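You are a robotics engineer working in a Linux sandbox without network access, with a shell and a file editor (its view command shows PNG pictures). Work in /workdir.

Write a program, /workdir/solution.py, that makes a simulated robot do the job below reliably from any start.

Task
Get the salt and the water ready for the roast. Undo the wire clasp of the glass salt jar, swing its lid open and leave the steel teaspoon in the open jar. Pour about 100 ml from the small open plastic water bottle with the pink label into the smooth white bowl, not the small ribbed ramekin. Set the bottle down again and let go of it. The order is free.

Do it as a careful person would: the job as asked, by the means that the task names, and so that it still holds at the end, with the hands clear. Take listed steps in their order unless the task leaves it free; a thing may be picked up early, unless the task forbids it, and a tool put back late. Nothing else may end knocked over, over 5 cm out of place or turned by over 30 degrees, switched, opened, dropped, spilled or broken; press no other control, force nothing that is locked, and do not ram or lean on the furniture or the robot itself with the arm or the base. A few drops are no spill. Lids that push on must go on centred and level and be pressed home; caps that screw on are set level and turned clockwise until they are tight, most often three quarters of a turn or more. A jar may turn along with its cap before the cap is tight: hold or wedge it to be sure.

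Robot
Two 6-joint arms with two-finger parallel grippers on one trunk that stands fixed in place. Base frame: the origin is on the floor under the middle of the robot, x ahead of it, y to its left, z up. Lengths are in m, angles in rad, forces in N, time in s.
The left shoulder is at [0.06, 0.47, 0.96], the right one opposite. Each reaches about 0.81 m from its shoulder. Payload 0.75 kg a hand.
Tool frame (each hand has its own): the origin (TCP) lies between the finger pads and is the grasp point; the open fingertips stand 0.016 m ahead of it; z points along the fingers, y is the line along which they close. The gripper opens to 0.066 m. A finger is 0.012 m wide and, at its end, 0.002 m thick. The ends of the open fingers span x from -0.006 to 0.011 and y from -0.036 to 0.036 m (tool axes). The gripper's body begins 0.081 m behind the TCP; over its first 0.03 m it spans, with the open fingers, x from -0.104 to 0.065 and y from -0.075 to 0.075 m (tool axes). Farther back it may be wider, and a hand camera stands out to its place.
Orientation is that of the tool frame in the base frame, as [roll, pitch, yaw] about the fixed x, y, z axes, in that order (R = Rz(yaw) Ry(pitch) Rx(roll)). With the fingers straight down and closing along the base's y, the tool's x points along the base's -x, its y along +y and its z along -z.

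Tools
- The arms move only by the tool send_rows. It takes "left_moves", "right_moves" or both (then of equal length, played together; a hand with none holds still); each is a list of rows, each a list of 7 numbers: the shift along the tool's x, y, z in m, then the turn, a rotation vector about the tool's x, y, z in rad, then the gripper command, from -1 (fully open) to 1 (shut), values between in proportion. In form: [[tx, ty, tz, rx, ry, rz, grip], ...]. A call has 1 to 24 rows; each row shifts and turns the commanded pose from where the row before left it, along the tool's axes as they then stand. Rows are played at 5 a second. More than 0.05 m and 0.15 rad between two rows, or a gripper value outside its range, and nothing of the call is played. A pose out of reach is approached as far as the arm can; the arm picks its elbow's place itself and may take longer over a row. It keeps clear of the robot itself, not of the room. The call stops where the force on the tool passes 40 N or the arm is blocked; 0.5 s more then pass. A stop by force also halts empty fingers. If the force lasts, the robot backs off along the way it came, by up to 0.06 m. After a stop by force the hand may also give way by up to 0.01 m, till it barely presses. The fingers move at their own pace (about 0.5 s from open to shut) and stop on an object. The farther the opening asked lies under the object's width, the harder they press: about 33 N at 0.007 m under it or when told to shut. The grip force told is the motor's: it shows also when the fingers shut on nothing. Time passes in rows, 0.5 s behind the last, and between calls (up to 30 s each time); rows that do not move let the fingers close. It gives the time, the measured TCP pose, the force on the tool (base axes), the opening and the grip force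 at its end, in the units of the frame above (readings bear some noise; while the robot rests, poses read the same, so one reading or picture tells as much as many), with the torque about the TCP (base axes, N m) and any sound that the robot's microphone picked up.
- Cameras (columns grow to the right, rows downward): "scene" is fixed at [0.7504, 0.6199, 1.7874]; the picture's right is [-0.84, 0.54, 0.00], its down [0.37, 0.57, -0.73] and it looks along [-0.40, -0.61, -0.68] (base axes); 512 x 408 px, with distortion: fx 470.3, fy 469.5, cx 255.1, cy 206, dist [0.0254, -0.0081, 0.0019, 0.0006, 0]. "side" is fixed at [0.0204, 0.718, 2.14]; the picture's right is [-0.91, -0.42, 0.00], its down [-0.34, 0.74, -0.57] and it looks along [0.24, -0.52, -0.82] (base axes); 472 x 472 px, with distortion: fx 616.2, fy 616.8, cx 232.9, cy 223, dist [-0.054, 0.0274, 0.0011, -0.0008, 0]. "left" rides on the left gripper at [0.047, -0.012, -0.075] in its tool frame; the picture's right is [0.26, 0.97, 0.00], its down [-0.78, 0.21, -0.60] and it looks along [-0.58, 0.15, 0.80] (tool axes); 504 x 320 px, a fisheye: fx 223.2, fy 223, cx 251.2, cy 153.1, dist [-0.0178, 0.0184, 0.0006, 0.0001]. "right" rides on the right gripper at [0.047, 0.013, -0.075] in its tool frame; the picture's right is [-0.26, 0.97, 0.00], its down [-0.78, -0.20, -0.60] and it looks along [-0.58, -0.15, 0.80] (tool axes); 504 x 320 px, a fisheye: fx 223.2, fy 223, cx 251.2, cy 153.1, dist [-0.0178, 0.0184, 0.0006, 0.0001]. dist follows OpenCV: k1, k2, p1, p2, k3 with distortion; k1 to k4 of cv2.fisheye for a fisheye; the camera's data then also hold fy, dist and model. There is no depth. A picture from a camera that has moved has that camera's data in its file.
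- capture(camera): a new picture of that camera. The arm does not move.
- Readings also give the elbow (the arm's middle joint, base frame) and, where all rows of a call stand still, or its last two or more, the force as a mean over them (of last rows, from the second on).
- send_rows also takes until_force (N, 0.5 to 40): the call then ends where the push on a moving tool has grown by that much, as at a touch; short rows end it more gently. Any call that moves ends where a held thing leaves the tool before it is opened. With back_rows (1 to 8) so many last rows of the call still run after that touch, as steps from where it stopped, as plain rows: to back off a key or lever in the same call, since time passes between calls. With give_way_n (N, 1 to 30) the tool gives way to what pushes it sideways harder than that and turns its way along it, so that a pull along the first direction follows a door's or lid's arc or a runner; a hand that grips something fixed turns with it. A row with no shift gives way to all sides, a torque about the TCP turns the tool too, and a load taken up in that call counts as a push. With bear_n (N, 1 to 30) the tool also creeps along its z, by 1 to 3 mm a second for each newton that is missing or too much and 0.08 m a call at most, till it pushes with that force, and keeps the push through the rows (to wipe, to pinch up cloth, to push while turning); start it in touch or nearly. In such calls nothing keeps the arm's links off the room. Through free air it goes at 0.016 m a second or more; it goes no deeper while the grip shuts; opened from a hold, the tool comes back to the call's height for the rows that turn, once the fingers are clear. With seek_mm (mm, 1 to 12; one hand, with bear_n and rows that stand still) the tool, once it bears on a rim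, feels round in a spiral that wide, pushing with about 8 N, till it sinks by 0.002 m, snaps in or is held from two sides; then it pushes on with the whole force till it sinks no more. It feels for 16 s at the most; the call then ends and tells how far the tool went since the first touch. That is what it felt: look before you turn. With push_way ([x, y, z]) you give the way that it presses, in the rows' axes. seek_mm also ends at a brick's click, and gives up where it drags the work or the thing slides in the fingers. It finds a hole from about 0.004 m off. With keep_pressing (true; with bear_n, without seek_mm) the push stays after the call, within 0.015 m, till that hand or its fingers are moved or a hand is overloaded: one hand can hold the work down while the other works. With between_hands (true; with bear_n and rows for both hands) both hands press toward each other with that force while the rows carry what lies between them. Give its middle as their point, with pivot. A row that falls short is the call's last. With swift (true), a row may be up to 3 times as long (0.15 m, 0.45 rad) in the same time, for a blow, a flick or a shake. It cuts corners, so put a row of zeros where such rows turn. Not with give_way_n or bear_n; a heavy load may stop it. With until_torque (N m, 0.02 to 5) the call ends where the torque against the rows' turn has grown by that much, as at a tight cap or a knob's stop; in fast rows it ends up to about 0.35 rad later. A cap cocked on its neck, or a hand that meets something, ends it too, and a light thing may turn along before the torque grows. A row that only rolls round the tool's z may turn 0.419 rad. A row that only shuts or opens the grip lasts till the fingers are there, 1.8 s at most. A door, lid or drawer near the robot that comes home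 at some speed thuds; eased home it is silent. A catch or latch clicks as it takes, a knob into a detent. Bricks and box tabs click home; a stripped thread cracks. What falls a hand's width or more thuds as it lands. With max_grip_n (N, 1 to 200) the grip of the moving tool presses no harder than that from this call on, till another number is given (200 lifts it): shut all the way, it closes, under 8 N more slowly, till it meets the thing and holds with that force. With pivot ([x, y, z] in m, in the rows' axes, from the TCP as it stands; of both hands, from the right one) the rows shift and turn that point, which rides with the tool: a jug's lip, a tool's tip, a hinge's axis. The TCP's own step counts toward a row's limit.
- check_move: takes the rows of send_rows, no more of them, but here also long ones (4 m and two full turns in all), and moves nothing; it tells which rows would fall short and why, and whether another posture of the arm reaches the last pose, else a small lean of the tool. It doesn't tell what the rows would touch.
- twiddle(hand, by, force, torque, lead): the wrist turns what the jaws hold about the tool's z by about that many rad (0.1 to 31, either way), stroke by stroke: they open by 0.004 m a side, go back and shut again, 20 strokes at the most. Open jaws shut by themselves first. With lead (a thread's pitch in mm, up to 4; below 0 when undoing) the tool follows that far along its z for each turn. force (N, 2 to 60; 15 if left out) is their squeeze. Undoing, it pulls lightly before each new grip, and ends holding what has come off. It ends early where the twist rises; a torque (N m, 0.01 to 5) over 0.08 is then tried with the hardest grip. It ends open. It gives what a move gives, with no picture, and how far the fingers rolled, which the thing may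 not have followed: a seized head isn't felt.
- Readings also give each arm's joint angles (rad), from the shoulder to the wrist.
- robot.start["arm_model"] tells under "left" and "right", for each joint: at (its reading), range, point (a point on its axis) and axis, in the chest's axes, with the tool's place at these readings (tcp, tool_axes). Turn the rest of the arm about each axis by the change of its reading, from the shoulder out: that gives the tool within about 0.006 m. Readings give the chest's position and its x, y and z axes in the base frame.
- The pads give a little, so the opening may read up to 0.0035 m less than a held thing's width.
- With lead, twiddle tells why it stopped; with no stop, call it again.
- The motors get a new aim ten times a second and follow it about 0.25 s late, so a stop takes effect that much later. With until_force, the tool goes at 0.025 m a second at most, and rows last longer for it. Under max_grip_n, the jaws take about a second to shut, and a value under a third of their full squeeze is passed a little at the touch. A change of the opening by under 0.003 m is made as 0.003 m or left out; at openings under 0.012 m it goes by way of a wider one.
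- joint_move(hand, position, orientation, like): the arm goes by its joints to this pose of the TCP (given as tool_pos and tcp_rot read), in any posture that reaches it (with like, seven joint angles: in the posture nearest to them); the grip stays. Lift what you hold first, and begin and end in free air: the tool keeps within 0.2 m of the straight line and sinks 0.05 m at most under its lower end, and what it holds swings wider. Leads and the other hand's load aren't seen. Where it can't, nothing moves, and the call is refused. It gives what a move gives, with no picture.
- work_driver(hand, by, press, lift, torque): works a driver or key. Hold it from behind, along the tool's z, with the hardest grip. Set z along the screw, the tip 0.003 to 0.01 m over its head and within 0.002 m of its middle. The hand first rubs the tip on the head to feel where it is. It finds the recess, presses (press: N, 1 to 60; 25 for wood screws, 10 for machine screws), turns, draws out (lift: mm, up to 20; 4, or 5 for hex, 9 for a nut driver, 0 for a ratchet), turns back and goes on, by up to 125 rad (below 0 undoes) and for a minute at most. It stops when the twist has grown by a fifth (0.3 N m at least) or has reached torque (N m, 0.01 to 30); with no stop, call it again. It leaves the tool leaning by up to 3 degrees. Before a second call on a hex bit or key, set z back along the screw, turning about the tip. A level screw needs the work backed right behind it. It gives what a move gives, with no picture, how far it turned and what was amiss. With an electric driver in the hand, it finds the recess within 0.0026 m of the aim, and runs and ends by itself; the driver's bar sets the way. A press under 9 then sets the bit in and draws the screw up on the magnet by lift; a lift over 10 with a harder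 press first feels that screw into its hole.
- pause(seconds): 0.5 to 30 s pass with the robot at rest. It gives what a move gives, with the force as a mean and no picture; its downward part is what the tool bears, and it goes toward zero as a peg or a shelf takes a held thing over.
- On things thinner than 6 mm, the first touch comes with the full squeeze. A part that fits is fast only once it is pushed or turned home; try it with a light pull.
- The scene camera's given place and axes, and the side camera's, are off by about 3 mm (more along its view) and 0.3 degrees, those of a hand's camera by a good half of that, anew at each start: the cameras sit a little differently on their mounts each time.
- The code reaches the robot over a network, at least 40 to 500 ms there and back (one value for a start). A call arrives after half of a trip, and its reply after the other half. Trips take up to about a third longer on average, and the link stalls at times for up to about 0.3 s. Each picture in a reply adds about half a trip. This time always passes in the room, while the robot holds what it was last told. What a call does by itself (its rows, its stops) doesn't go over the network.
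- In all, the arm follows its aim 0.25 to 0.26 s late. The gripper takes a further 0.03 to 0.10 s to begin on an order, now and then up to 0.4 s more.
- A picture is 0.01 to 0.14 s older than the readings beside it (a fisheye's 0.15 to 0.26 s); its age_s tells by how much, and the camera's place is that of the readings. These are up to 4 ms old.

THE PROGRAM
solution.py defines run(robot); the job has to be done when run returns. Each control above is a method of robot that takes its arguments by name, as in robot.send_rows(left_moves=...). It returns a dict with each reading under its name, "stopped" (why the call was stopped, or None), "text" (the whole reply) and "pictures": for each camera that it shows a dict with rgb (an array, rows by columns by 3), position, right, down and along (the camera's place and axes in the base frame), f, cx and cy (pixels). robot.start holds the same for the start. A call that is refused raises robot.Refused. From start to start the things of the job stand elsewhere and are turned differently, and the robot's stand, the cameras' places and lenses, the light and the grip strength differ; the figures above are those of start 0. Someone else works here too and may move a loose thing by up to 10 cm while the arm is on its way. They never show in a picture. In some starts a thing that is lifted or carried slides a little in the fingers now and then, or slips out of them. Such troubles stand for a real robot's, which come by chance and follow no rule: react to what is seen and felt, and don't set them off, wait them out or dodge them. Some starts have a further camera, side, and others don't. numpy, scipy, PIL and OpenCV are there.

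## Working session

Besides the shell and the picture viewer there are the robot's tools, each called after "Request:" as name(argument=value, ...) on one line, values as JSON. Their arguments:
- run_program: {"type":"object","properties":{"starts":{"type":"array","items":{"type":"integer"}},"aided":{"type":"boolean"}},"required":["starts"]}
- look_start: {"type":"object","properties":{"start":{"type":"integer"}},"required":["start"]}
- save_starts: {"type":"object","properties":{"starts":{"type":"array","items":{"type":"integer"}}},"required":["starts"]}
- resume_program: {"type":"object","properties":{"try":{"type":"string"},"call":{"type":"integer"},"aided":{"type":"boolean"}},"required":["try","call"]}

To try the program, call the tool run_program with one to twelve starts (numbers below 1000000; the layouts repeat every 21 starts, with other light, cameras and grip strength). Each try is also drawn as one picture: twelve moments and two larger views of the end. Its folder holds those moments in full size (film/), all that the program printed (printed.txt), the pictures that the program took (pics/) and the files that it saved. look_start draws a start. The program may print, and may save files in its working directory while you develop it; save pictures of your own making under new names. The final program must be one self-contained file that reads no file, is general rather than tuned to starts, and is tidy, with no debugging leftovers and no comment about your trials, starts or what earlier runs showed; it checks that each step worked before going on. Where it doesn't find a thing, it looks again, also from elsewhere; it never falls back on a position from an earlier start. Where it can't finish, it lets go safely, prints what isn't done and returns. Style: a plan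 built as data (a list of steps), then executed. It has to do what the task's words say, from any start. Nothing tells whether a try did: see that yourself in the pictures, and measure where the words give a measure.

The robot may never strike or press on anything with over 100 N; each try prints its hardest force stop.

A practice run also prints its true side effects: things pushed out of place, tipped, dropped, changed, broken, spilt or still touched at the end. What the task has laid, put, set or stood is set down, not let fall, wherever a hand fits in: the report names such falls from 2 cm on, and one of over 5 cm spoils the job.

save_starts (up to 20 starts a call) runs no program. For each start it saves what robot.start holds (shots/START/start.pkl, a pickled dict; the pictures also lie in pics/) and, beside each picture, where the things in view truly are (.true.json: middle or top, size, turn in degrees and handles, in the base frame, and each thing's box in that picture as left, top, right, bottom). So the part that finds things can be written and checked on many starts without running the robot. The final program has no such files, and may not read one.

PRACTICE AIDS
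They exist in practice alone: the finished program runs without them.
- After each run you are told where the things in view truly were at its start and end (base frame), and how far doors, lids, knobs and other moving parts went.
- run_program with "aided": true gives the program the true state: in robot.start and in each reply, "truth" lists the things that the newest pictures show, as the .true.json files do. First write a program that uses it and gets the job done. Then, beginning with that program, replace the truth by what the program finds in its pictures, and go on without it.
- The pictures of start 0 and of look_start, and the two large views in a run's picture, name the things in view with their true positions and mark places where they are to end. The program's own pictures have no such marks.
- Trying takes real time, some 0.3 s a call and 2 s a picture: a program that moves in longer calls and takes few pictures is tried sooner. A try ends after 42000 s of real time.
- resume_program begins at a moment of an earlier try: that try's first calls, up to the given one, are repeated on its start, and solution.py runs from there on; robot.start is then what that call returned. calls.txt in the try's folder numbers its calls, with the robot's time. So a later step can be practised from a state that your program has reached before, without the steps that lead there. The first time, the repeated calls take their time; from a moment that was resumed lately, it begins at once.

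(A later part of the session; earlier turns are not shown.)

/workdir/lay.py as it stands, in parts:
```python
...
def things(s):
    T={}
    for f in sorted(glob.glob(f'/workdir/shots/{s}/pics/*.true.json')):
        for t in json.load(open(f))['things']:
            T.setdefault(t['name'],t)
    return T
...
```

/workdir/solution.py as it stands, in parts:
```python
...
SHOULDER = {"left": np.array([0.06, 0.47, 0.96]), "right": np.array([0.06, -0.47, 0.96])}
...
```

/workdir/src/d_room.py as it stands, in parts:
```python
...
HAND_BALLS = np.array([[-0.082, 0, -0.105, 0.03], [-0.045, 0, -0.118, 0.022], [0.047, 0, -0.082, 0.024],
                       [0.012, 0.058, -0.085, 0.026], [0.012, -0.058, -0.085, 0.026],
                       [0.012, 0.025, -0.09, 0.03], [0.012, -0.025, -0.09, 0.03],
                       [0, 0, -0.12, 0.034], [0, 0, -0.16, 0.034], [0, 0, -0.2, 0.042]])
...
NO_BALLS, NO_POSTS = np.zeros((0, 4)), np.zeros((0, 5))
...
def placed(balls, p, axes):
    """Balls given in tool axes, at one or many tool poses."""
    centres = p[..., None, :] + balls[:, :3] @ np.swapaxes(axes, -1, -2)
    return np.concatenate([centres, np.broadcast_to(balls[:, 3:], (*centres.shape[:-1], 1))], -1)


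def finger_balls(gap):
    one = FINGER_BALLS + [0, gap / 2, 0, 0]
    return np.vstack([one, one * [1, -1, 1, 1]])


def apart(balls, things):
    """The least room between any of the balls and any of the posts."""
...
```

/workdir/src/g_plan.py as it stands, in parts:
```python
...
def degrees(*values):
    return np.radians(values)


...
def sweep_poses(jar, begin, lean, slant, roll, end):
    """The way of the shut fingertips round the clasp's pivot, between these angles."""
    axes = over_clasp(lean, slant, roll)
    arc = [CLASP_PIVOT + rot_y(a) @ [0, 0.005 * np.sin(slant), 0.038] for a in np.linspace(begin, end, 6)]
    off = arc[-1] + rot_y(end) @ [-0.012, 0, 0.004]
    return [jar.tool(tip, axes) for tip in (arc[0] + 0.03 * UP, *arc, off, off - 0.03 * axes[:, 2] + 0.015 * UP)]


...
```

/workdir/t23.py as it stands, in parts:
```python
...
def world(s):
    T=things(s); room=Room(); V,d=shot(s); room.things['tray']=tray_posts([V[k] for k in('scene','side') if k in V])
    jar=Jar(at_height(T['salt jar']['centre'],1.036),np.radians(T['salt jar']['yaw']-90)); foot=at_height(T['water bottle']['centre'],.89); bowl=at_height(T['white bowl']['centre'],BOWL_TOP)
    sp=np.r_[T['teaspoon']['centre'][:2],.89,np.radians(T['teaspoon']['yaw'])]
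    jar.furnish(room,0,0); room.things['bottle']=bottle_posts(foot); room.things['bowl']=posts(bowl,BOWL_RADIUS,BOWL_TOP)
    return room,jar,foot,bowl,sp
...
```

```bash
cd /workdir; cat > t24.py <<'E'
from t23 import *
room,jar,foot,bowl,sp=world(19)
def detail(side,poses,gap=0,load=NO_BALLS):
    d=max(np.linalg.norm(p-.2*A[:,2]-SHOULDER[side]) for p,A in poses)
    if d>.603: return None
    p,A=map(np.array,zip(*poses)); B=placed(HAND_BALLS,p,A); F=placed(finger_balls(gap),p,A)
    return d,{n:(round(apart(B,t).min()*1e3),round(apart(F,t).min()*1e3)) for n,t in room.things.items() if n in('jar','tray','back row','lid','bowl')}
R=[]
for lean in range(0,61,5):
  for slant in range(20,91,5):
    for roll in range(0,360,30):
      for end in(120,105):
        r=detail('right',sweep_poses(jar,.75,*degrees(lean,slant,roll,end)))
        if r: R.append((min(min(min(v) for k,v in r[1].items() if k not in('jar','lid')),r[1]['jar'][0],r[1]['jar'][1]+7),lean,slant,roll,end,round(r[0],3),r[1]))
for end in(120,105):
  for r in sorted([r for r in R if r[4]==end],key=lambda r:-r[0])[:5]: print(r)
E
python3 t24.py
```

```text
(-3, 20, 65, 180, 120, np.float64(0.603), {'back row': (62, 81), 'tray': (-3, 50), 'jar': (-2, 10), 'lid': (-1, 7), 'bowl': (131, 86)})
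(-5, 20, 70, 270, 120, np.float64(0.6), {'back row': (48, 84), 'tray': (0, 47), 'jar': (-5, 10), 'lid': (-5, 10), 'bowl': (122, 88)})
(-5, 25, 65, 330, 120, np.float64(0.596), {'back row': (47, 81), 'tray': (-2, 47), 'jar': (-5, 0), 'lid': (-6, 4), 'bowl': (124, 86)})
(-5, 30, 55, 240, 120, np.float64(0.597), {'back row': (69, 82), 'tray': (-1, 54), 'jar': (-5, -5), 'lid': (-5, 1), 'bowl': (120, 86)})
(-5, 30, 60, 240, 120, np.float64(0.589), {'back row': (70, 82), 'tray': (-2, 48), 'jar': (-5, -4), 'lid': (-5, 2), 'bowl': (118, 86)})
(0, 25, 70, 330, 105, np.float64(0.59), {'back row': (47, 80), 'tray': (1, 50), 'jar': (0, 5), 'lid': (0, 4), 'bowl': (125, 90)})
(-2, 25, 65, 330, 105, np.float64(0.596), {'back row': (46, 80), 'tray': (0, 56), 'jar': (-2, 3), 'lid': (-2, 4), 'bowl': (126, 90)})
(-3, 20, 70, 180, 105, np.float64(0.598), {'back row': (61, 79), 'tray': (-3, 53), 'jar': (0, 9), 'lid': (2, 7), 'bowl': (133, 91)})
(-3, 25, 60, 240, 105, np.float64(0.601), {'back row': (58, 81), 'tray': (-3, 57), 'jar': (2, 5), 'lid': (2, 5), 'bowl': (127, 91)})
(-3, 30, 50, 150, 105, np.float64(0.602), {'back row': (82, 80), 'tray': (-3, 63), 'jar': (2, -4), 'lid': (3, -5), 'bowl': (129, 91)})
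```

```bash
cd /workdir && cat mk.sh && wc -l src/* && cat src/a_geom.py src/b_arm.py
```

```text
#!/bin/bash
# usage: mk.sh exp.py [last module letter] -> solution.py from src modules + dev helpers + experiment
cat src/[a-${2:-d}]_*.py src/dev.py $1 > solution.py
  205 src/a_geom.py
  146 src/b_arm.py
  109 src/c_calib.py
  144 src/d_room.py
   48 src/dev.py
  127 src/e_find.py
  160 src/f_fit.py
  249 src/g_plan.py
 1188 total
"""Open the salt jar, stand the teaspoon in it and pour 100 ml of water into the white bowl."""
import collections
import functools
import itertools

import cv2
import numpy as np
from scipy import ndimage
from scipy.optimize import least_squares
from scipy.sparse.csgraph import dijkstra
from scipy.spatial.transform import Rotation

# ---------------------------------------------------------------- geometry

UP = np.array([0.0, 0.0, 1.0])
TABLE = 0.89


def unit(v):
    v = np.asarray(v, float)
    return v / np.linalg.norm(v, axis=-1, keepdims=True)


def rot(vector):
    return Rotation.from_rotvec(vector).as_matrix()


def rotvec(matrix):
    return Rotation.from_matrix(matrix).as_rotvec()


def rot_y(a):
    c, s = np.cos(a), np.sin(a)
    return np.array([[c, 0, s], [0, 1, 0], [-s, 0, c]])


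def rot_z(a):
    c, s = np.cos(a), np.sin(a)
    return np.array([[c, -s, 0], [s, c, 0], [0, 0, 1]])


def heading(a):
    return np.stack([np.cos(a), np.sin(a), np.zeros_like(a)], -1)


def bearing(v):
    return np.arctan2(v[..., 1], v[..., 0])


def wrap(a):
    return (a + np.pi) % (2 * np.pi) - np.pi


def at_height(xy, z):
    return np.array([xy[0], xy[1], z])


def tilted(azimuth, tilt, roll=0.0):
    """Tool axes with the fingers tilted from straight down toward the azimuth, then rolled."""
    return rot_z(azimuth) @ rot_y(np.pi - tilt) @ rot_z(roll)


def climb(score, start, reach, n=7, rounds=4):
    """The best guess near start and its score, sought on ever finer grids. score takes many guesses."""
    best, reach = np.array(start, float), np.array(reach, float)
    n = np.broadcast_to(n, best.shape)
    grid = np.array(list(itertools.product(*(np.linspace(-1, 1, k) for k in n))))
    for _ in range(rounds):
        guesses = best + grid * reach
        values = score(guesses)
        best, reach = guesses[values.argmax()], reach * 2 / np.maximum(n - 1, 1)
    return best, values.max()


def circle(centre, radius, z, n=48):
    return at_height(centre, z) + radius * heading(np.arange(n) * 2 * np.pi / n)


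# ---------------------------------------------------------------- kinematics
# Joints: waist, shoulder, elbow, forearm roll, wrist pitch, wrist roll, signed as on the right arm.

SHOULDER = {"left": np.array([0.06, 0.47, 0.96]), "right": np.array([0.06, -0.47, 0.96])}
JOINT_SIGN = {"left": np.array([-1, 1, 1, -1, 1, -1]), "right": np.ones(6)}
UPPER_ARM, FOREARM, HAND, UPPER_ARM_KINK = 0.3058, 0.3, 0.2, 0.1959
JOINT_LOW = np.array([-3.054, -1.815, 0.035, -3.054, -1.832, -3.054])
JOINT_HIGH = np.array([3.054, 1.221, 3.106, 3.054, 2.199, 3.054])


def links(side, q):
    """Elbow, wrist, TCP and tool axes at the joint angles q."""
    waist = rot_z(q[0])
    elbow = SHOULDER[side] + UPPER_ARM * waist @ rot_y(q[1] + UPPER_ARM_KINK)[:, 2]
    forearm = waist @ rot_y(q[1] + q[2])
    wrist = elbow + FOREARM * forearm[:, 2]
    axes = forearm @ rot_z(q[3]) @ rot_y(q[4]) @ rot_z(q[5])
    return elbow, wrist, wrist + HAND * axes[:, 2], axes


def forward(side, q):
    return links(side, q)[2:]


def postures(side, p, axes, margin=0.0):
    """All joint angles, at least margin inside their ranges, that put the tool at this pose."""
    w = p - HAND * axes[:, 2] - SHOULDER[side]
    d = np.linalg.norm(w)
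    if not 0.1 < d < UPPER_ARM + FOREARM:
        return []
    waist, lean = bearing(w), np.arctan2(np.hypot(w[0], w[1]), w[2])
    upper = lean - np.arccos((UPPER_ARM**2 + d * d - FOREARM**2) / (2 * UPPER_ARM * d))
    lower = lean + np.arccos((FOREARM**2 + d * d - UPPER_ARM**2) / (2 * FOREARM * d))
    m = (rot_z(waist) @ rot_y(lower)).T @ axes
    shoulder = upper - UPPER_ARM_KINK
    found = [np.array([waist, shoulder, lower - shoulder, np.arctan2(s * m[1, 2], s * m[0, 2]),
                       s * np.arccos(np.clip(m[2, 2], -1, 1)), np.arctan2(s * m[2, 1], -s * m[2, 0])])
             for s in (1, -1)]
    return [q for q in found if (q > JOINT_LOW + margin).all() and (q < JOINT_HIGH - margin).all()]


def posture_near(side, p, axes, like, margin=0.0):
    return min(postures(side, p, axes, margin), key=lambda q: np.abs(q - like).sum(), default=None)


# ---------------------------------------------------------------- cameras

def pick(image, pixels, outside=0.0):
    """The image's values between its pixels."""
    return ndimage.map_coordinates(image, [pixels[..., 1], pixels[..., 0]], np.float32, order=1, cval=outside)


def blur(image, sigma):
    return cv2.GaussianBlur(image, (0, 0), sigma)


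def disc(size):
    return cv2.getStructuringElement(cv2.MORPH_ELLIPSE, (size, size))


class View:
    """One picture with its lens and the place that it was taken from."""

    def __init__(self, picture, name, joints=None):
        self.name, self.joints, self.rgb = name, joints, np.asarray(picture["rgb"])
        u, _, vt = np.linalg.svd(np.column_stack([picture[k] for k in ("right", "down", "along")]))
        self.told = np.array(picture["position"], float), u @ vt
        self.p, self.axes = self.told
        self.fisheye = picture.get("model") == "fisheye"
        self.focus = np.array([picture["f"], picture.get("fy", picture["f"])], float)
        self.centre = np.array([picture["cx"], picture["cy"]], float)
        self.dist = np.array(picture.get("dist", np.zeros(5)), float)
        self.free = np.ones(self.rgb.shape[:2], np.uint8)

    def shade(self):
        """Brightness on a log scale, on which contrasts do not depend on the exposure."""
        return np.log(self.rgb.mean(2, dtype=np.float32) + 15)

    def colours(self):
        return [np.log(self.rgb[..., i].astype(np.float32) + 15) for i in range(3)]

    def pink(self):
        r, g, b = np.moveaxis(blur(self.rgb.astype(np.float32), 0.6), -1, 0)
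        return np.clip(np.minimum(r - g, 2.5 * (b - g)) / (r + 25) / 0.3, 0, 1)

    def wires(self):
        """Thin bright lines, from 0 to 1."""
        line = cv2.morphologyEx(blur(self.shade, 0.6), cv2.MORPH_TOPHAT, disc(7))
        return line / (line + 0.25)

    def _stretch(self, angle):
        return np.polyval([*self.dist[3::-1], 1.0], angle * angle)

    def project(self, points):
        v = (np.asarray(points, float) - self.p) @ self.axes
        if self.fisheye:
            r = np.hypot(v[..., 0], v[..., 1]) + 1e-12
            angle = np.minimum(np.arctan2(r, v[..., 2]), 1.6)
            return v[..., :2] * (angle * self._stretch(angle) / r)[..., None] * self.focus + self.centre
        x, y = (np.clip(v[..., i] / np.maximum(v[..., 2], 1e-6), -1.2, 1.2) for i in (0, 1))
        k1, k2, p1, p2, k3 = self.dist
        r2 = x * x + y * y
        gain = 1 + r2 * (k1 + r2 * (k2 + r2 * k3))
        return np.stack([x * gain + 2 * p1 * x * y + p2 * (r2 + 2 * x * x),
                         y * gain + 2 * p2 * x * y + p1 * (r2 + 2 * y * y)], -1) * self.focus + self.centre

    def sights(self, pixels):
        """Unit rays through the pixels, in the camera's own axes."""
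        m = (np.asarray(pixels, float) - self.centre) / self.focus
        if self.fisheye:
            angle = r = np.linalg.norm(m, axis=-1, keepdims=True) + 1e-12
            for _ in range(8):
                angle = r / self._stretch(angle)
            return np.concatenate([m * np.sin(angle) / r, np.cos(angle)], -1)
        m = cv2.undistortPoints(m.reshape(-1, 1, 2), np.eye(3), self.dist).reshape(m.shape)
        return unit(np.concatenate([m, np.ones_like(m[..., :1])], -1))

    def rays(self, pixels):
        return self.sights(pixels) @ self.axes.T

    def at_level(self, pixels, z):
        rays = self.rays(pixels)
        return self.p + rays * ((z - self.p[2]) / rays[..., 2:])
# ---------------------------------------------------------------- arms

OPEN, SHUT, WIDEST = -1.0, 1.0, 0.066
HALF_PLAY = np.array([0.002, 0.012, 0.009, 0.003, 0.006, 0.003])  # joint lag that friction causes
SAG = np.array([0.0, 0.007, 0.004, 0.0, 0.003, 0.0])
LONGEST_SWING = np.array([0.8, 0.6, 0.7, 1.0, 0.8, 1.5])


class Trouble(Exception):
    """A step could not be done."""


def opening(gap):
    return float(np.clip(1 - 2 * gap / WIDEST, OPEN, SHUT))


def between(start, end, step, turn):
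    """Poses on the straight way from start (left out) to end."""
    (p, a), (goal, b) = start, end
    twist = rotvec(a.T @ b)
    n = max(1, int(np.ceil(max(np.linalg.norm(goal - p) / step, np.linalg.norm(twist) / turn))))
    return [(p + (goal - p) * t, a @ rot(twist * t)) for t in np.arange(1, n + 1) / n]


class Arm:
    """One arm, steered in true joint angles: its readings plus the offsets that calibration finds."""

    def __init__(self, robot, side):
        self.robot, self.side, self.reply = robot, side, robot.start
        self.offset, self.mount = np.zeros(6), np.zeros(6)
        self.grip = OPEN
        self.way = np.zeros(6)
        self.trim = -SAG
        self.goal = self.readings()
        self.aim = forward(side, self.goal)

    def read(self, name):
        return self.reply[f"{self.side}_{name}"]

    def readings(self):
        """The joint angles as read, sharpened by the finer reading of the tool's pose."""
        q = np.delete(np.array(self.read("joint angles"), float), 2) * JOINT_SIGN[self.side]
        axes = Rotation.from_euler("xyz", self.read("tcp_rot")).as_matrix()
        exact = posture_near(self.side, np.array(self.read("tool_pos"), float), axes, q)
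        return q if exact is None or np.abs(exact - q).max() > 0.006 else exact

    def joints(self):
        return self.readings() + self.offset

    def pose(self):
        return forward(self.side, self.joints())

    def target(self):
        """The pose that the arm was last sent to."""
        return forward(self.side, self.goal + self.offset)

    def _order(self, q):
        """The joint command that brings the arm to q, with friction and sag made up for."""
        step = q - self.offset - self.goal
        self.way = np.where(np.abs(step) > 0.001, np.sign(step), self.way)
        self.goal = q - self.offset
        return np.clip(self.goal + self.trim + self.way * HALF_PLAY, JOINT_LOW + 0.02, JOINT_HIGH - 0.02)

    def _rows(self, q):
        rows = []
        for p, axes in between(self.aim, forward(self.side, self._order(q)), 0.049, 0.148):
            rows.append([*self.aim[1].T @ (p - self.aim[0]), *rotvec(self.aim[1].T @ axes), self.grip])
            self.aim = p, axes
        return rows

    def _stopped(self):
        if self.reply["stopped"]:
            self.goal, self.way = self.readings(), np.zeros(6)
            self.aim = forward(self.side, self.goal + self.trim)
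        return self.reply["stopped"]

    def play(self, path, rest=1, **options):
        """Go through true joint angles, about one a row. Returns why it stopped, or None."""
        rows = [row for q in path for row in self._rows(q)]
        rows += [[0.0] * 6 + [self.grip]] * rest
        for part in np.array_split(np.array(rows), -(-len(rows) // 24)):
            self.reply = self.robot.send_rows(**{f"{self.side}_moves": part.tolist()}, **options)
            if self._stopped():
                return self.reply["stopped"]
        return None

    def path_through(self, poses, step=0.02, turn=0.08):
        q, start, path = self.goal + self.offset, self.target(), []
        for end in poses:
            for p, axes in between(start, end, step, turn):
                last, q = q, posture_near(self.side, p, axes, q)
                if q is None or np.abs(q - last).max() > 0.6:
                    raise Trouble(f"the {self.side} arm cannot follow the way")
                path.append(q)
            start = end
        return path

    def follow(self, poses, step=0.02, turn=0.08, **options):
        return self.play(self.path_through(poses, step, turn), **options)

    def swing(self, q):
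        """Go to q by the joints, through free air."""
        start = self.goal + self.offset
        n = int(np.ceil(np.abs((q - start) / LONGEST_SWING).max())) or 1
        for t in np.arange(1, n + 1) / n:
            order = self._order(start + (q - start) * t)
            self.aim = forward(self.side, order)
            self.reply = self.robot.joint_move(
                hand=self.side, position=self.aim[0].tolist(),
                orientation=Rotation.from_matrix(self.aim[1]).as_euler("xyz").tolist(),
                like=np.insert(order * JOINT_SIGN[self.side], 2, 0.0).tolist())
            if self._stopped():
                raise Trouble(f"the {self.side} arm was stopped on its way: {self.reply['stopped']}")
        self.play([])
        self.learn()

    def learn(self):
        """In free air, take what the arm misses its goal by into the trim."""
        self.trim = np.clip(self.trim + self.goal - self.readings(), -0.08, 0.08)
        self.goal = self.readings()

    def settle(self, p, axes, within=0.0012, tries=4):
        """Close in on a nearby pose in free air."""
        for _ in range(tries):
            self.learn()
            now = self.pose()
            if np.linalg.norm(now[0] - p) < within and np.linalg.norm(rotvec(now[1].T @ axes)) < 0.012:
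                break
            self.follow([(p, axes)])
        else:
            self.learn()

    def move(self, p, axes=None, step=0.02, within=0.0012):
        """Go straight to a pose through free air."""
        axes = self.target()[1] if axes is None else axes
        stopped = self.follow([(p, axes)], step)
        if stopped:
            raise Trouble(f"the {self.side} hand was stopped on its way: {stopped}")
        self.settle(p, axes, within)

    def set_grip(self, grip, rows=3, **options):
        self.grip = grip
        self.play([], rest=rows, **options)
        return self.read("finger_gap")
```

```bash
cd /workdir && cat src/c_calib.py src/d_room.py src/e_find.py
```

```text
# ---------------------------------------------------------------- self-calibration

# What the open fingers hide of the right hand's picture, in focal lengths from its centre.
FINGER_SHADOWS = ([(-0.33, -0.19), (-0.25, -0.07), (-0.33, 0.65), (-0.36, 1.2), (-1.6, 1.2), (-1.6, 0.2),
                   (-1.0, 0.12), (-0.72, 0.11)],
                  [(0.27, -0.34), (0.29, -0.19), (0.61, 0.56), (0.8, 1.2), (1.6, 1.2), (1.6, -0.3),
                   (1.0, -0.29), (0.85, -0.25)])
# Corners of an open finger's inner face, in tool axes, and the edges between them.
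PAD_CORNERS = np.array([[0.0095, 0.0332, 0.0171], [-0.0008, 0.0323, 0.0147], [-0.0252, 0.0391, -0.0523],
                        [0.0025, 0.0343, -0.0027], [-0.0164, 0.0393, -0.0556], [0.0099, 0.0389, -0.0425],
                        [0.0169, 0.0397, -0.0558], [0.0205, 0.0347, -0.041]])
PAD_EDGES = [(0, 1), (1, 2), (3, 4), (3, 5), (4, 6), (0, 7)]
OFFSET_SPREAD = np.radians([0.4, 0.4, 0.4, 3.0, 3.0, 3.0])
MOUNT_TURN_SPREAD = np.radians([0.17, 0.17, 0.17])


def mask_hand(view):
    """Leave only what the lens shows beside the open fingers."""
    view.free[:] = 0
    cv2.circle(view.free, tuple(np.int32(view.centre)), int(1.09 * view.focus[0]), 1, -1)
    mirror = [1 if view.name == "right" else -1, 1]
    for outline in FINGER_SHADOWS:
        cv2.fillPoly(view.free, [np.int32(np.array(outline) * mirror * view.focus + view.centre)], 0)


def true_camera(view, offset, mount):
    read_p, read_axes = forward(view.name, view.joints)
    true_p, true_axes = forward(view.name, view.joints + offset)
    change = true_axes @ read_axes.T
    axes = change @ view.told[1]
    return true_p + change @ (view.told[0] - read_p) + true_axes @ mount[:3], axes @ rot(mount[3:])


def mount_shift(views):
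    """How far the hand's camera sits from its told place, by where it sees the open fingers."""
    edges = np.mean([np.minimum(np.hypot(*np.gradient(blur(v.shade, 0.8))), 0.15) for v in views], 0)
    outline = np.vstack([np.linspace(PAD_CORNERS[i], PAD_CORNERS[j], 14)[2:-2] for i, j in PAD_EDGES])
    outline = np.vstack([outline, outline * [1, -1, 1]])
    view = views[0]
    p, axes = forward(view.name, view.joints)
    told = np.mean([(v.told[0] - forward(v.name, v.joints)[0]) @ forward(v.name, v.joints)[1] for v in views], 0)
    view.p, view.axes = p + axes @ told, view.told[1]
    shift = np.zeros(3)
    for soft, reach in ((blur(edges, 2.0), 0.006), (blur(edges, 0.7), 0.0015)):
        shift, _ = climb(lambda s: pick(soft, view.project(p + (outline - s[:, None]) @ axes.T)).mean(1),
                         shift, [reach] * 3, 9, 3)
    return shift


def features(view):
    grey = cv2.cvtColor(view.rgb, cv2.COLOR_RGB2GRAY)
    points, looks = cv2.SIFT_create(1200, contrastThreshold=0.012).detectAndCompute(grey, view.free)
    if len(points) < 20:
        return np.zeros((0, 3)), np.zeros((0, 128))
    return view.sights(np.array([k.pt for k in points]) - 0.25), np.sqrt(looks / looks.sum(1, keepdims=True))


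def common_sights(a, b, features_a, features_b):
    """Sights of the same spots in two views."""
    (sights_a, looks_a), (sights_b, looks_b) = features_a, features_b
    if min(len(sights_a), len(sights_b)) == 0:
        return sights_a[:0], sights_b[:0]
    alike = looks_a @ looks_b.T
    planes = unit(np.cross(a.p - b.p, sights_b @ b.axes.T))
    alike[np.abs(sights_a @ a.axes.T @ planes.T) > 0.2] = 0
    each, best, back = np.arange(len(alike)), alike.argmax(1), alike.argmax(0)
    first = alike[each, best]
    alike[each, best] = 0
    keep = (back[best] == each) & (1 - first < 0.6 * (1 - alike.max(1)))
    return sights_a[keep], sights_b[best[keep]]


def calibrate(arm, views):
    """Find the arm's joint offsets from spots that its camera saw from several places."""
    found = [features(v) for v in views]
    pairs = [(i, j, *common_sights(views[i], views[j], found[i], found[j]))
             for i, j in itertools.combinations(range(len(views)), 2)
             if np.linalg.norm(views[i].p - views[j].p) > 0.03]
    pairs = [(i, j, a[::1 + len(a) // 80], b[::1 + len(a) // 80]) for i, j, a, b in pairs if len(a) >= 12]
    if len(pairs) < 4:
        raise Trouble(f"the {arm.side} camera sees too little to calibrate the arm")
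    shift = mount_shift(views)

    def unknowns(x):
        return x[:6] * OFFSET_SPREAD, np.r_[shift, x[6:] * MOUNT_TURN_SPREAD]

    def misses(x):
        cameras = [true_camera(v, *unknowns(x)) for v in views]
        out = []
        for i, j, a, b in pairs:
            line = unit(cameras[i][0] - cameras[j][0])
            across_a, across_b = np.cross(line, a @ cameras[i][1].T), np.cross(line, b @ cameras[j][1].T)
            size = np.sqrt((across_a**2).sum(1) + (across_b**2).sum(1))
            out.append(np.cross(across_a, across_b) @ line / size)
        return np.concatenate(out)

    def cost(x, scale):
        e = misses(x) / scale
        return np.r_[np.sign(e) * np.sqrt(np.log1p(e * e)) / 3, x]

    x = np.zeros(9)
    for scale in (0.03, 0.01, 0.004, 0.0025):
        x = least_squares(cost, x, args=(scale,), max_nfev=15).x
    arm.offset, arm.mount = unknowns(x)
    for view in views:
        view.p, view.axes = true_camera(view, arm.offset, arm.mount)
    return np.median(np.abs(misses(x)))


# ---------------------------------------------------------------- keeping clear of things

# Balls (x, y, z, radius) in tool axes that cover the hand, and spots on one finger from its pad outward.
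HAND_BALLS = np.array([[-0.082, 0, -0.105, 0.03], [-0.045, 0, -0.118, 0.022], [0.047, 0, -0.082, 0.024],
                       [0.012, 0.058, -0.085, 0.026], [0.012, -0.058, -0.085, 0.026],
                       [0.012, 0.025, -0.09, 0.03], [0.012, -0.025, -0.09, 0.03],
                       [0, 0, -0.12, 0.034], [0, 0, -0.16, 0.034], [0, 0, -0.2, 0.042]])
FINGER_BALLS = np.array([[x, y, 0.016 - d, 0] for d in (0, 0.008, 0.018, 0.03, 0.045, 0.065)
                         for x, y in ((-0.001 - 0.36 * d, 0), (0.0095 + 0.19 * d, 0),
                                      (-0.001 - 0.15 * d, 0.002 + 0.36 * d), (0.0095 + 0.19 * d, 0.002 + 0.36 * d))])
FINGERTIP = np.array([0.004, 0.0, 0.016])
EYE, SIGHT = np.array([0.0474, 0.0, -0.0757]), 0.72  # the camera, and its angle to the fingers
NO_BALLS, NO_POSTS = np.zeros((0, 4)), np.zeros((0, 5))
BACK_ROW = 0.79  # tall things stand beyond this x
ANY = -1.0  # for a thing that the fingers are meant to meet
PARKED = np.array([0.0, -0.75, 1.75, 0.0, 1.75, 0.0])


def posts(spots, radius, top, bottom=0.0):
    spots = np.atleast_2d(spots)
    return np.column_stack(np.broadcast_arrays(spots[:, 0], spots[:, 1], radius, top, bottom))


def placed(balls, p, axes):
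    """Balls given in tool axes, at one or many tool poses."""
    centres = p[..., None, :] + balls[:, :3] @ np.swapaxes(axes, -1, -2)
    return np.concatenate([centres, np.broadcast_to(balls[:, 3:], (*centres.shape[:-1], 1))], -1)


def finger_balls(gap):
    one = FINGER_BALLS + [0, gap / 2, 0, 0]
    return np.vstack([one, one * [1, -1, 1, 1]])


def apart(balls, things):
    """The least room between any of the balls and any of the posts."""
    b = balls[..., None, :]
    aside = np.hypot(b[..., 0] - things[:, 0], b[..., 1] - things[:, 1]) - things[:, 2]
    above = np.maximum(b[..., 2] - things[:, 3], things[:, 4] - b[..., 2])
    room = np.hypot(np.maximum(aside, 0), np.maximum(above, 0)) + np.minimum(np.maximum(aside, above), 0)
    return (room - b[..., 3]).min((-1, -2), initial=1.0)


def strain(path):
    """How awkward a way of the arm is: near a straight wrist or elbow, or near the ends of its joints."""
    q = np.array(path)
    wrist, elbow = np.abs(q[:, 4]).min(), q[:, 2].min()
    ends = np.minimum(q - JOINT_LOW, JOINT_HIGH - q)[:, [0, 1, 3, 4, 5]].min()
    if wrist < 0.2 or elbow < 0.42 or q[:, 2].max() > 2.75 or ends < 0.06 or np.ptp(np.sign(q[:, 4])):
        return np.inf
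    return 2 * max(0.4 - wrist, 0) + max(0.8 - elbow, 0) + 2 * max(0.2 - ends, 0)


class Room:
    """What stands on the counter, each thing as upright posts (x, y, radius, top, bottom)."""

    def __init__(self):
        self.things = {"counter": posts((0, 0), 9.0, TABLE), "back row": posts((BACK_ROW + 50, 0), 50.0, 2.0)}

    def clearance(self, side, path, gap=WIDEST, load=NO_BALLS, touch=()):
        """The arm's least room at each posture. touch tells how near fingers and load may come to some things."""
        elbow, wrist, p, axes = map(np.array, zip(*(links(side, q) for q in path)))
        forearm = np.insert(np.linspace(elbow, wrist, 7, axis=1)[:, :-1], 3, 0.036, -1)
        body = np.concatenate([forearm, placed(HAND_BALLS, p, axes)], 1)
        ends = placed(np.vstack([finger_balls(gap), load]), p, axes)
        other = posts(SHOULDER[side] * [1, -1, 1] + [0.08, 0, 0], 0.17, 2.0)
        room = apart(body, np.vstack([other, *self.things.values()]))
        for name, thing in self.things.items():
            if name not in touch:
                room = np.minimum(room, apart(ends, thing))
            elif touch[name] > ANY:
                room = np.where(apart(ends, thing) < touch[name], -1.0, room)
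        return room

    def judge(self, side, poses, **hand):
        """The cost of the best way of the arm through these poses, and its postures there."""
        best = np.inf, None
        if not postures(side, *poses[-1]):
            return best
        for q in postures(side, *poses[0]):
            path = [q]
            for pose in poses[1:]:
                q = posture_near(side, *pose, path[-1])
                if q is None or np.abs(q - path[-1]).max() > 1.2:
                    break
                path.append(q)
            else:
                cost = strain(path)
                if cost < best[0]:
                    room = self.clearance(side, path, **hand).min()
                    cost += 50 * max(0.025 - room, 0) if room > 0.008 else np.inf
                    best = min(best, (cost, path), key=lambda way: way[0])
        return best

    def route(self, side, start, goal, upright=None, **hand):
        """Postures to swing through from start to goal. upright is a tool direction to keep pointing up."""
        ends = np.array([start, goal])
        at_ends = self.clearance(side, ends, **hand)

        def free(a, b):
            path = np.linspace(a, b, 3 + int(np.abs((b - a) / LONGEST_SWING).max() * 16))
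            eased = at_ends - 0.003 + 0.03 * np.abs(path[:, None] - ends).max(-1)
            if upright is not None and min((forward(side, q)[1] @ upright)[2] for q in path) < 0.75:
                return False
            return (self.clearance(side, path, **hand) >= np.minimum(eased.min(1), 0.03)).all()

        stops = [start, goal, PARKED]
        for end in ends:
            p, axes = forward(side, end)
            home = unit((SHOULDER[side] - p) * [1, 1, 0])
            for up, back in itertools.product((0.05, 0.12, 0.22), (0.0, 0.08, 0.18)):
                stops += postures(side, p + up * UP + back * home, axes, 0.05)
            stops += [np.maximum(end - [0, by, 0, 0, 0, 0], JOINT_LOW + 0.05) for by in (0.15, 0.45)]
        stops = np.array(stops)
        lengths = np.abs((stops[:, None] - stops) / LONGEST_SWING).max(-1) + 0.2
        checked = set()
        while True:
            total, before = dijkstra(lengths, indices=1, return_predecessors=True)
            if np.isinf(total[0]):
                raise Trouble(f"the {side} arm has no free way to where it is needed")
            way = [0]
            while way[-1] != 1:
                way.append(before[way[-1]])
            for a, b in zip(way, way[1:]):
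                if (a, b) not in checked and not free(stops[a], stops[b]):
                    lengths[a, b] = lengths[b, a] = 0
                    break
                checked.add((a, b))
            else:
                return stops[way[1:]]

    def viewpoint(self, side, like, target, distance, elevation, azimuth):
        """A posture that shows the target between the open fingers, from about that direction."""
        options = []
        for turn, drop, roll in itertools.product(np.radians([0, 20, -20, 45, -45, 75, -75]),
                                                  np.radians([0, 12, -12, 25, 40]), np.radians(range(-180, 180, 30))):
            gaze = tilted(azimuth + turn + np.pi, np.pi / 2 - min(elevation - drop, np.pi / 2), roll)
            axes = gaze @ rot_y(SIGHT)
            options += [(abs(turn) * np.cos(elevation) + abs(drop) + 0.04 * np.abs(q - like).sum(), q)
                        for q in postures(side, target - distance * gaze[:, 2] - axes @ EYE, axes, 0.08)
                        if abs(q[4]) > 0.15 and q[2] > 0.35]
        return next((q for _, q in sorted(options, key=lambda o: o[0]) if self.clearance(side, [q])[0] > 0.025), None)


# ---------------------------------------------------------------- finding things on the counter

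CELL = 0.002
GRID = np.stack(np.meshgrid(np.arange(0.2, 0.86, CELL), np.arange(-0.5, 0.52, CELL), indexing="ij"), -1)
SPOON_ROWS = 240  # of the grid: the spoon is sought in front of the row of dishes
BOWL_RADIUS, BOWL_TOP = 0.078, TABLE + 0.069
LID_RING, LID_RING_Z = (0.037, 0.045), TABLE + 0.146


def colourfulness(view):
    """High on red and green, low on grey, wood and the pink label."""
    r, g, b = np.moveaxis(view.rgb.astype(np.float32), -1, 0)
    return np.clip(np.maximum(r - 1.7 * np.maximum(g, 1.5 * b), np.minimum(g - 0.85 * r, g - 1.6 * b)) / 15, 0, 1)


def from_above(view, image, z):
    """The image laid on the level z, and where it shows anything."""
    u = view.project(np.dstack([GRID, np.full(GRID.shape[:2], z)])).astype(np.float32)
    seen = cv2.remap(view.free, u, None, cv2.INTER_NEAREST)
    return cv2.remap(image, u, None, cv2.INTER_LINEAR), cv2.erode(seen, np.ones((5, 5))).astype(np.float32)


def ring_kernel(radius, width=0.0015):
    span = np.arange(-int(radius / CELL) - 4, int(radius / CELL) + 5) * CELL
    x, y = np.meshgrid(span, span, indexing="ij")
    r = np.hypot(x, y) + 1e-9
    weight = np.exp(-0.5 * ((r - radius) / width) ** 2)
    return weight / weight.sum(), x / r, y / r


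def rim_votes(flat, seen, radius):
    """For each cell, the share of a circle round it that is brighter inside than outside."""
    slope = np.stack(np.gradient(blur(flat, 0.7)))
    slope *= seen / (np.hypot(*slope) + 0.04)
    weight, x, y = ring_kernel(radius)
    return -cv2.filter2D(slope[0], -1, weight * x) - cv2.filter2D(slope[1], -1, weight * y)


def jar_votes(view):
    flat, seen = from_above(view, view.shade, LID_RING_Z)
    outer, inner = rim_votes(flat, seen, LID_RING[1]), -rim_votes(flat, seen, LID_RING[0])
    return np.minimum(outer, inner) + (outer + inner) / 4, seen


def bowl_votes(view):
    flat, seen = from_above(view, view.shade, BOWL_TOP)
    red, blue = (from_above(view, view.rgb[..., i].astype(np.float32), BOWL_TOP)[0] for i in (0, 2))
    white = seen * (flat > np.median(view.shade[view.free > 0]) + 0.1) * (blue > 0.7 * red)
    inside = cv2.filter2D(white.astype(np.float32), -1, ring_kernel(BOWL_RADIUS - 0.012, 0.004)[0])
    return rim_votes(flat, seen, BOWL_RADIUS) * inside**2 * 2, seen


def bottle_votes(view):
    pink, seen = from_above(view, view.pink, TABLE + 0.093)
    busy = from_above(view, colourfulness(view), TABLE + 0.093)[0]
    around = cv2.filter2D(busy + pink, -1, ring_kernel(0.07, 0.012)[0])
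    return blur(pink * seen, 0.014 / CELL) - 2 * around, seen


def best_cell(values, near=None, within=0.15):
    if near is not None:
        values = np.where(np.linalg.norm(GRID - near[:2], axis=-1) < within, values, -1.0)
    cell = np.unravel_index(values.argmax(), values.shape)
    return GRID[cell], values[cell]


def pooled(views, votes):
    """The votes of all views. Each camera's map may lie a little off the others'."""
    total = weights = 0
    for name in {v.name for v in views}:
        maps = np.array([votes(v) for v in views if v.name == name])
        count = maps[:, 1].sum(0)
        mean = (maps[:, 0] * maps[:, 1]).sum(0) / np.maximum(count, 1)
        loose = cv2.dilate(mean, disc(11))
        total, weights = total + (0.8 * loose + 0.2 * mean) * np.sqrt(count), weights + np.sqrt(count)
    return total / np.maximum(weights, 0.6 * weights.max())


def spoon_kernels(yaw):
    """Weights of parts of the spoon against what lies beside them."""
    span = np.arange(-46, 47) * CELL
    x, y = np.meshgrid(span, span, indexing="ij")
    along, across = x * np.cos(yaw) + y * np.sin(yaw), y * np.cos(yaw) - x * np.sin(yaw)
    oval = np.hypot((along - 0.048) / 0.022, across / 0.0145)
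    handle = (np.abs(along + 0.022) < 0.045) & (np.abs(across) < 0.005)
    parts = [(handle, (np.abs(np.abs(along) - 0.084) < 0.006) & (np.abs(across) < 0.005))]
    for aside in (across, -across):
        parts.append(((oval < 1.05) & (aside > 0.007), (np.abs(oval - 1.7) < 0.2) & (aside > 0.012)))
        parts.append((handle, (np.abs(along + 0.022) < 0.045) & (np.abs(aside - 0.014) < 0.004)))
    return [inside / inside.sum() - outside / outside.sum() for inside, outside in parts]


def find_spoon(views, near=None, within=0.15):
    """The spoon's pose, and how clearly it shows."""
    def edges(view):
        slope = np.hypot(*np.gradient(blur(view.shade, 0.6)))
        return from_above(view, slope / (slope + 0.06), TABLE + 0.008)

    maps, weights = [], []
    for name in {v.name for v in views}:
        flat, seen = np.moveaxis(np.array([edges(v) for v in views if v.name == name]), 1, 0)[..., :SPOON_ROWS, :]
        maps.append((flat * seen).sum(0) / np.maximum(seen.sum(0), 1))
        weights.append(np.sqrt(len(seen)))
    best = []
    for yaw in np.arange(48) * np.pi / 24:
        kernels = spoon_kernels(yaw)
        votes = [np.maximum(np.min([cv2.filter2D(m, -1, k) for k in kernels], 0), 0) for m in maps]
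        total = np.zeros(GRID.shape[:2])
        total[:SPOON_ROWS] = np.average([0.8 * cv2.dilate(v, disc(13)) + 0.2 * v for v in votes], 0, weights)
        place, value = best_cell(total, near, within)
        best.append((np.r_[place, TABLE, yaw], value))
    return max(best, key=lambda b: b[1])


def tray_posts(views):
    """The roasting tray, known by its vegetables, as posts."""
    def votes(view):
        flat, seen = from_above(view, colourfulness(view), TABLE + 0.07)
        return blur(flat, 0.02 / CELL), seen
    labels, count = ndimage.label(pooled(views, votes) > 0.16)
    if not count:
        return NO_POSTS
    cells = np.argwhere(labels == np.bincount(labels[labels > 0]).argmax())
    filled = cv2.fillConvexPoly(np.zeros(labels.shape, np.uint8), cv2.convexHull(np.int32(cells[:, ::-1])), 1)
    return posts(GRID[::15, ::15][filled[::15, ::15] > 0], 0.045, TABLE + 0.095)
```

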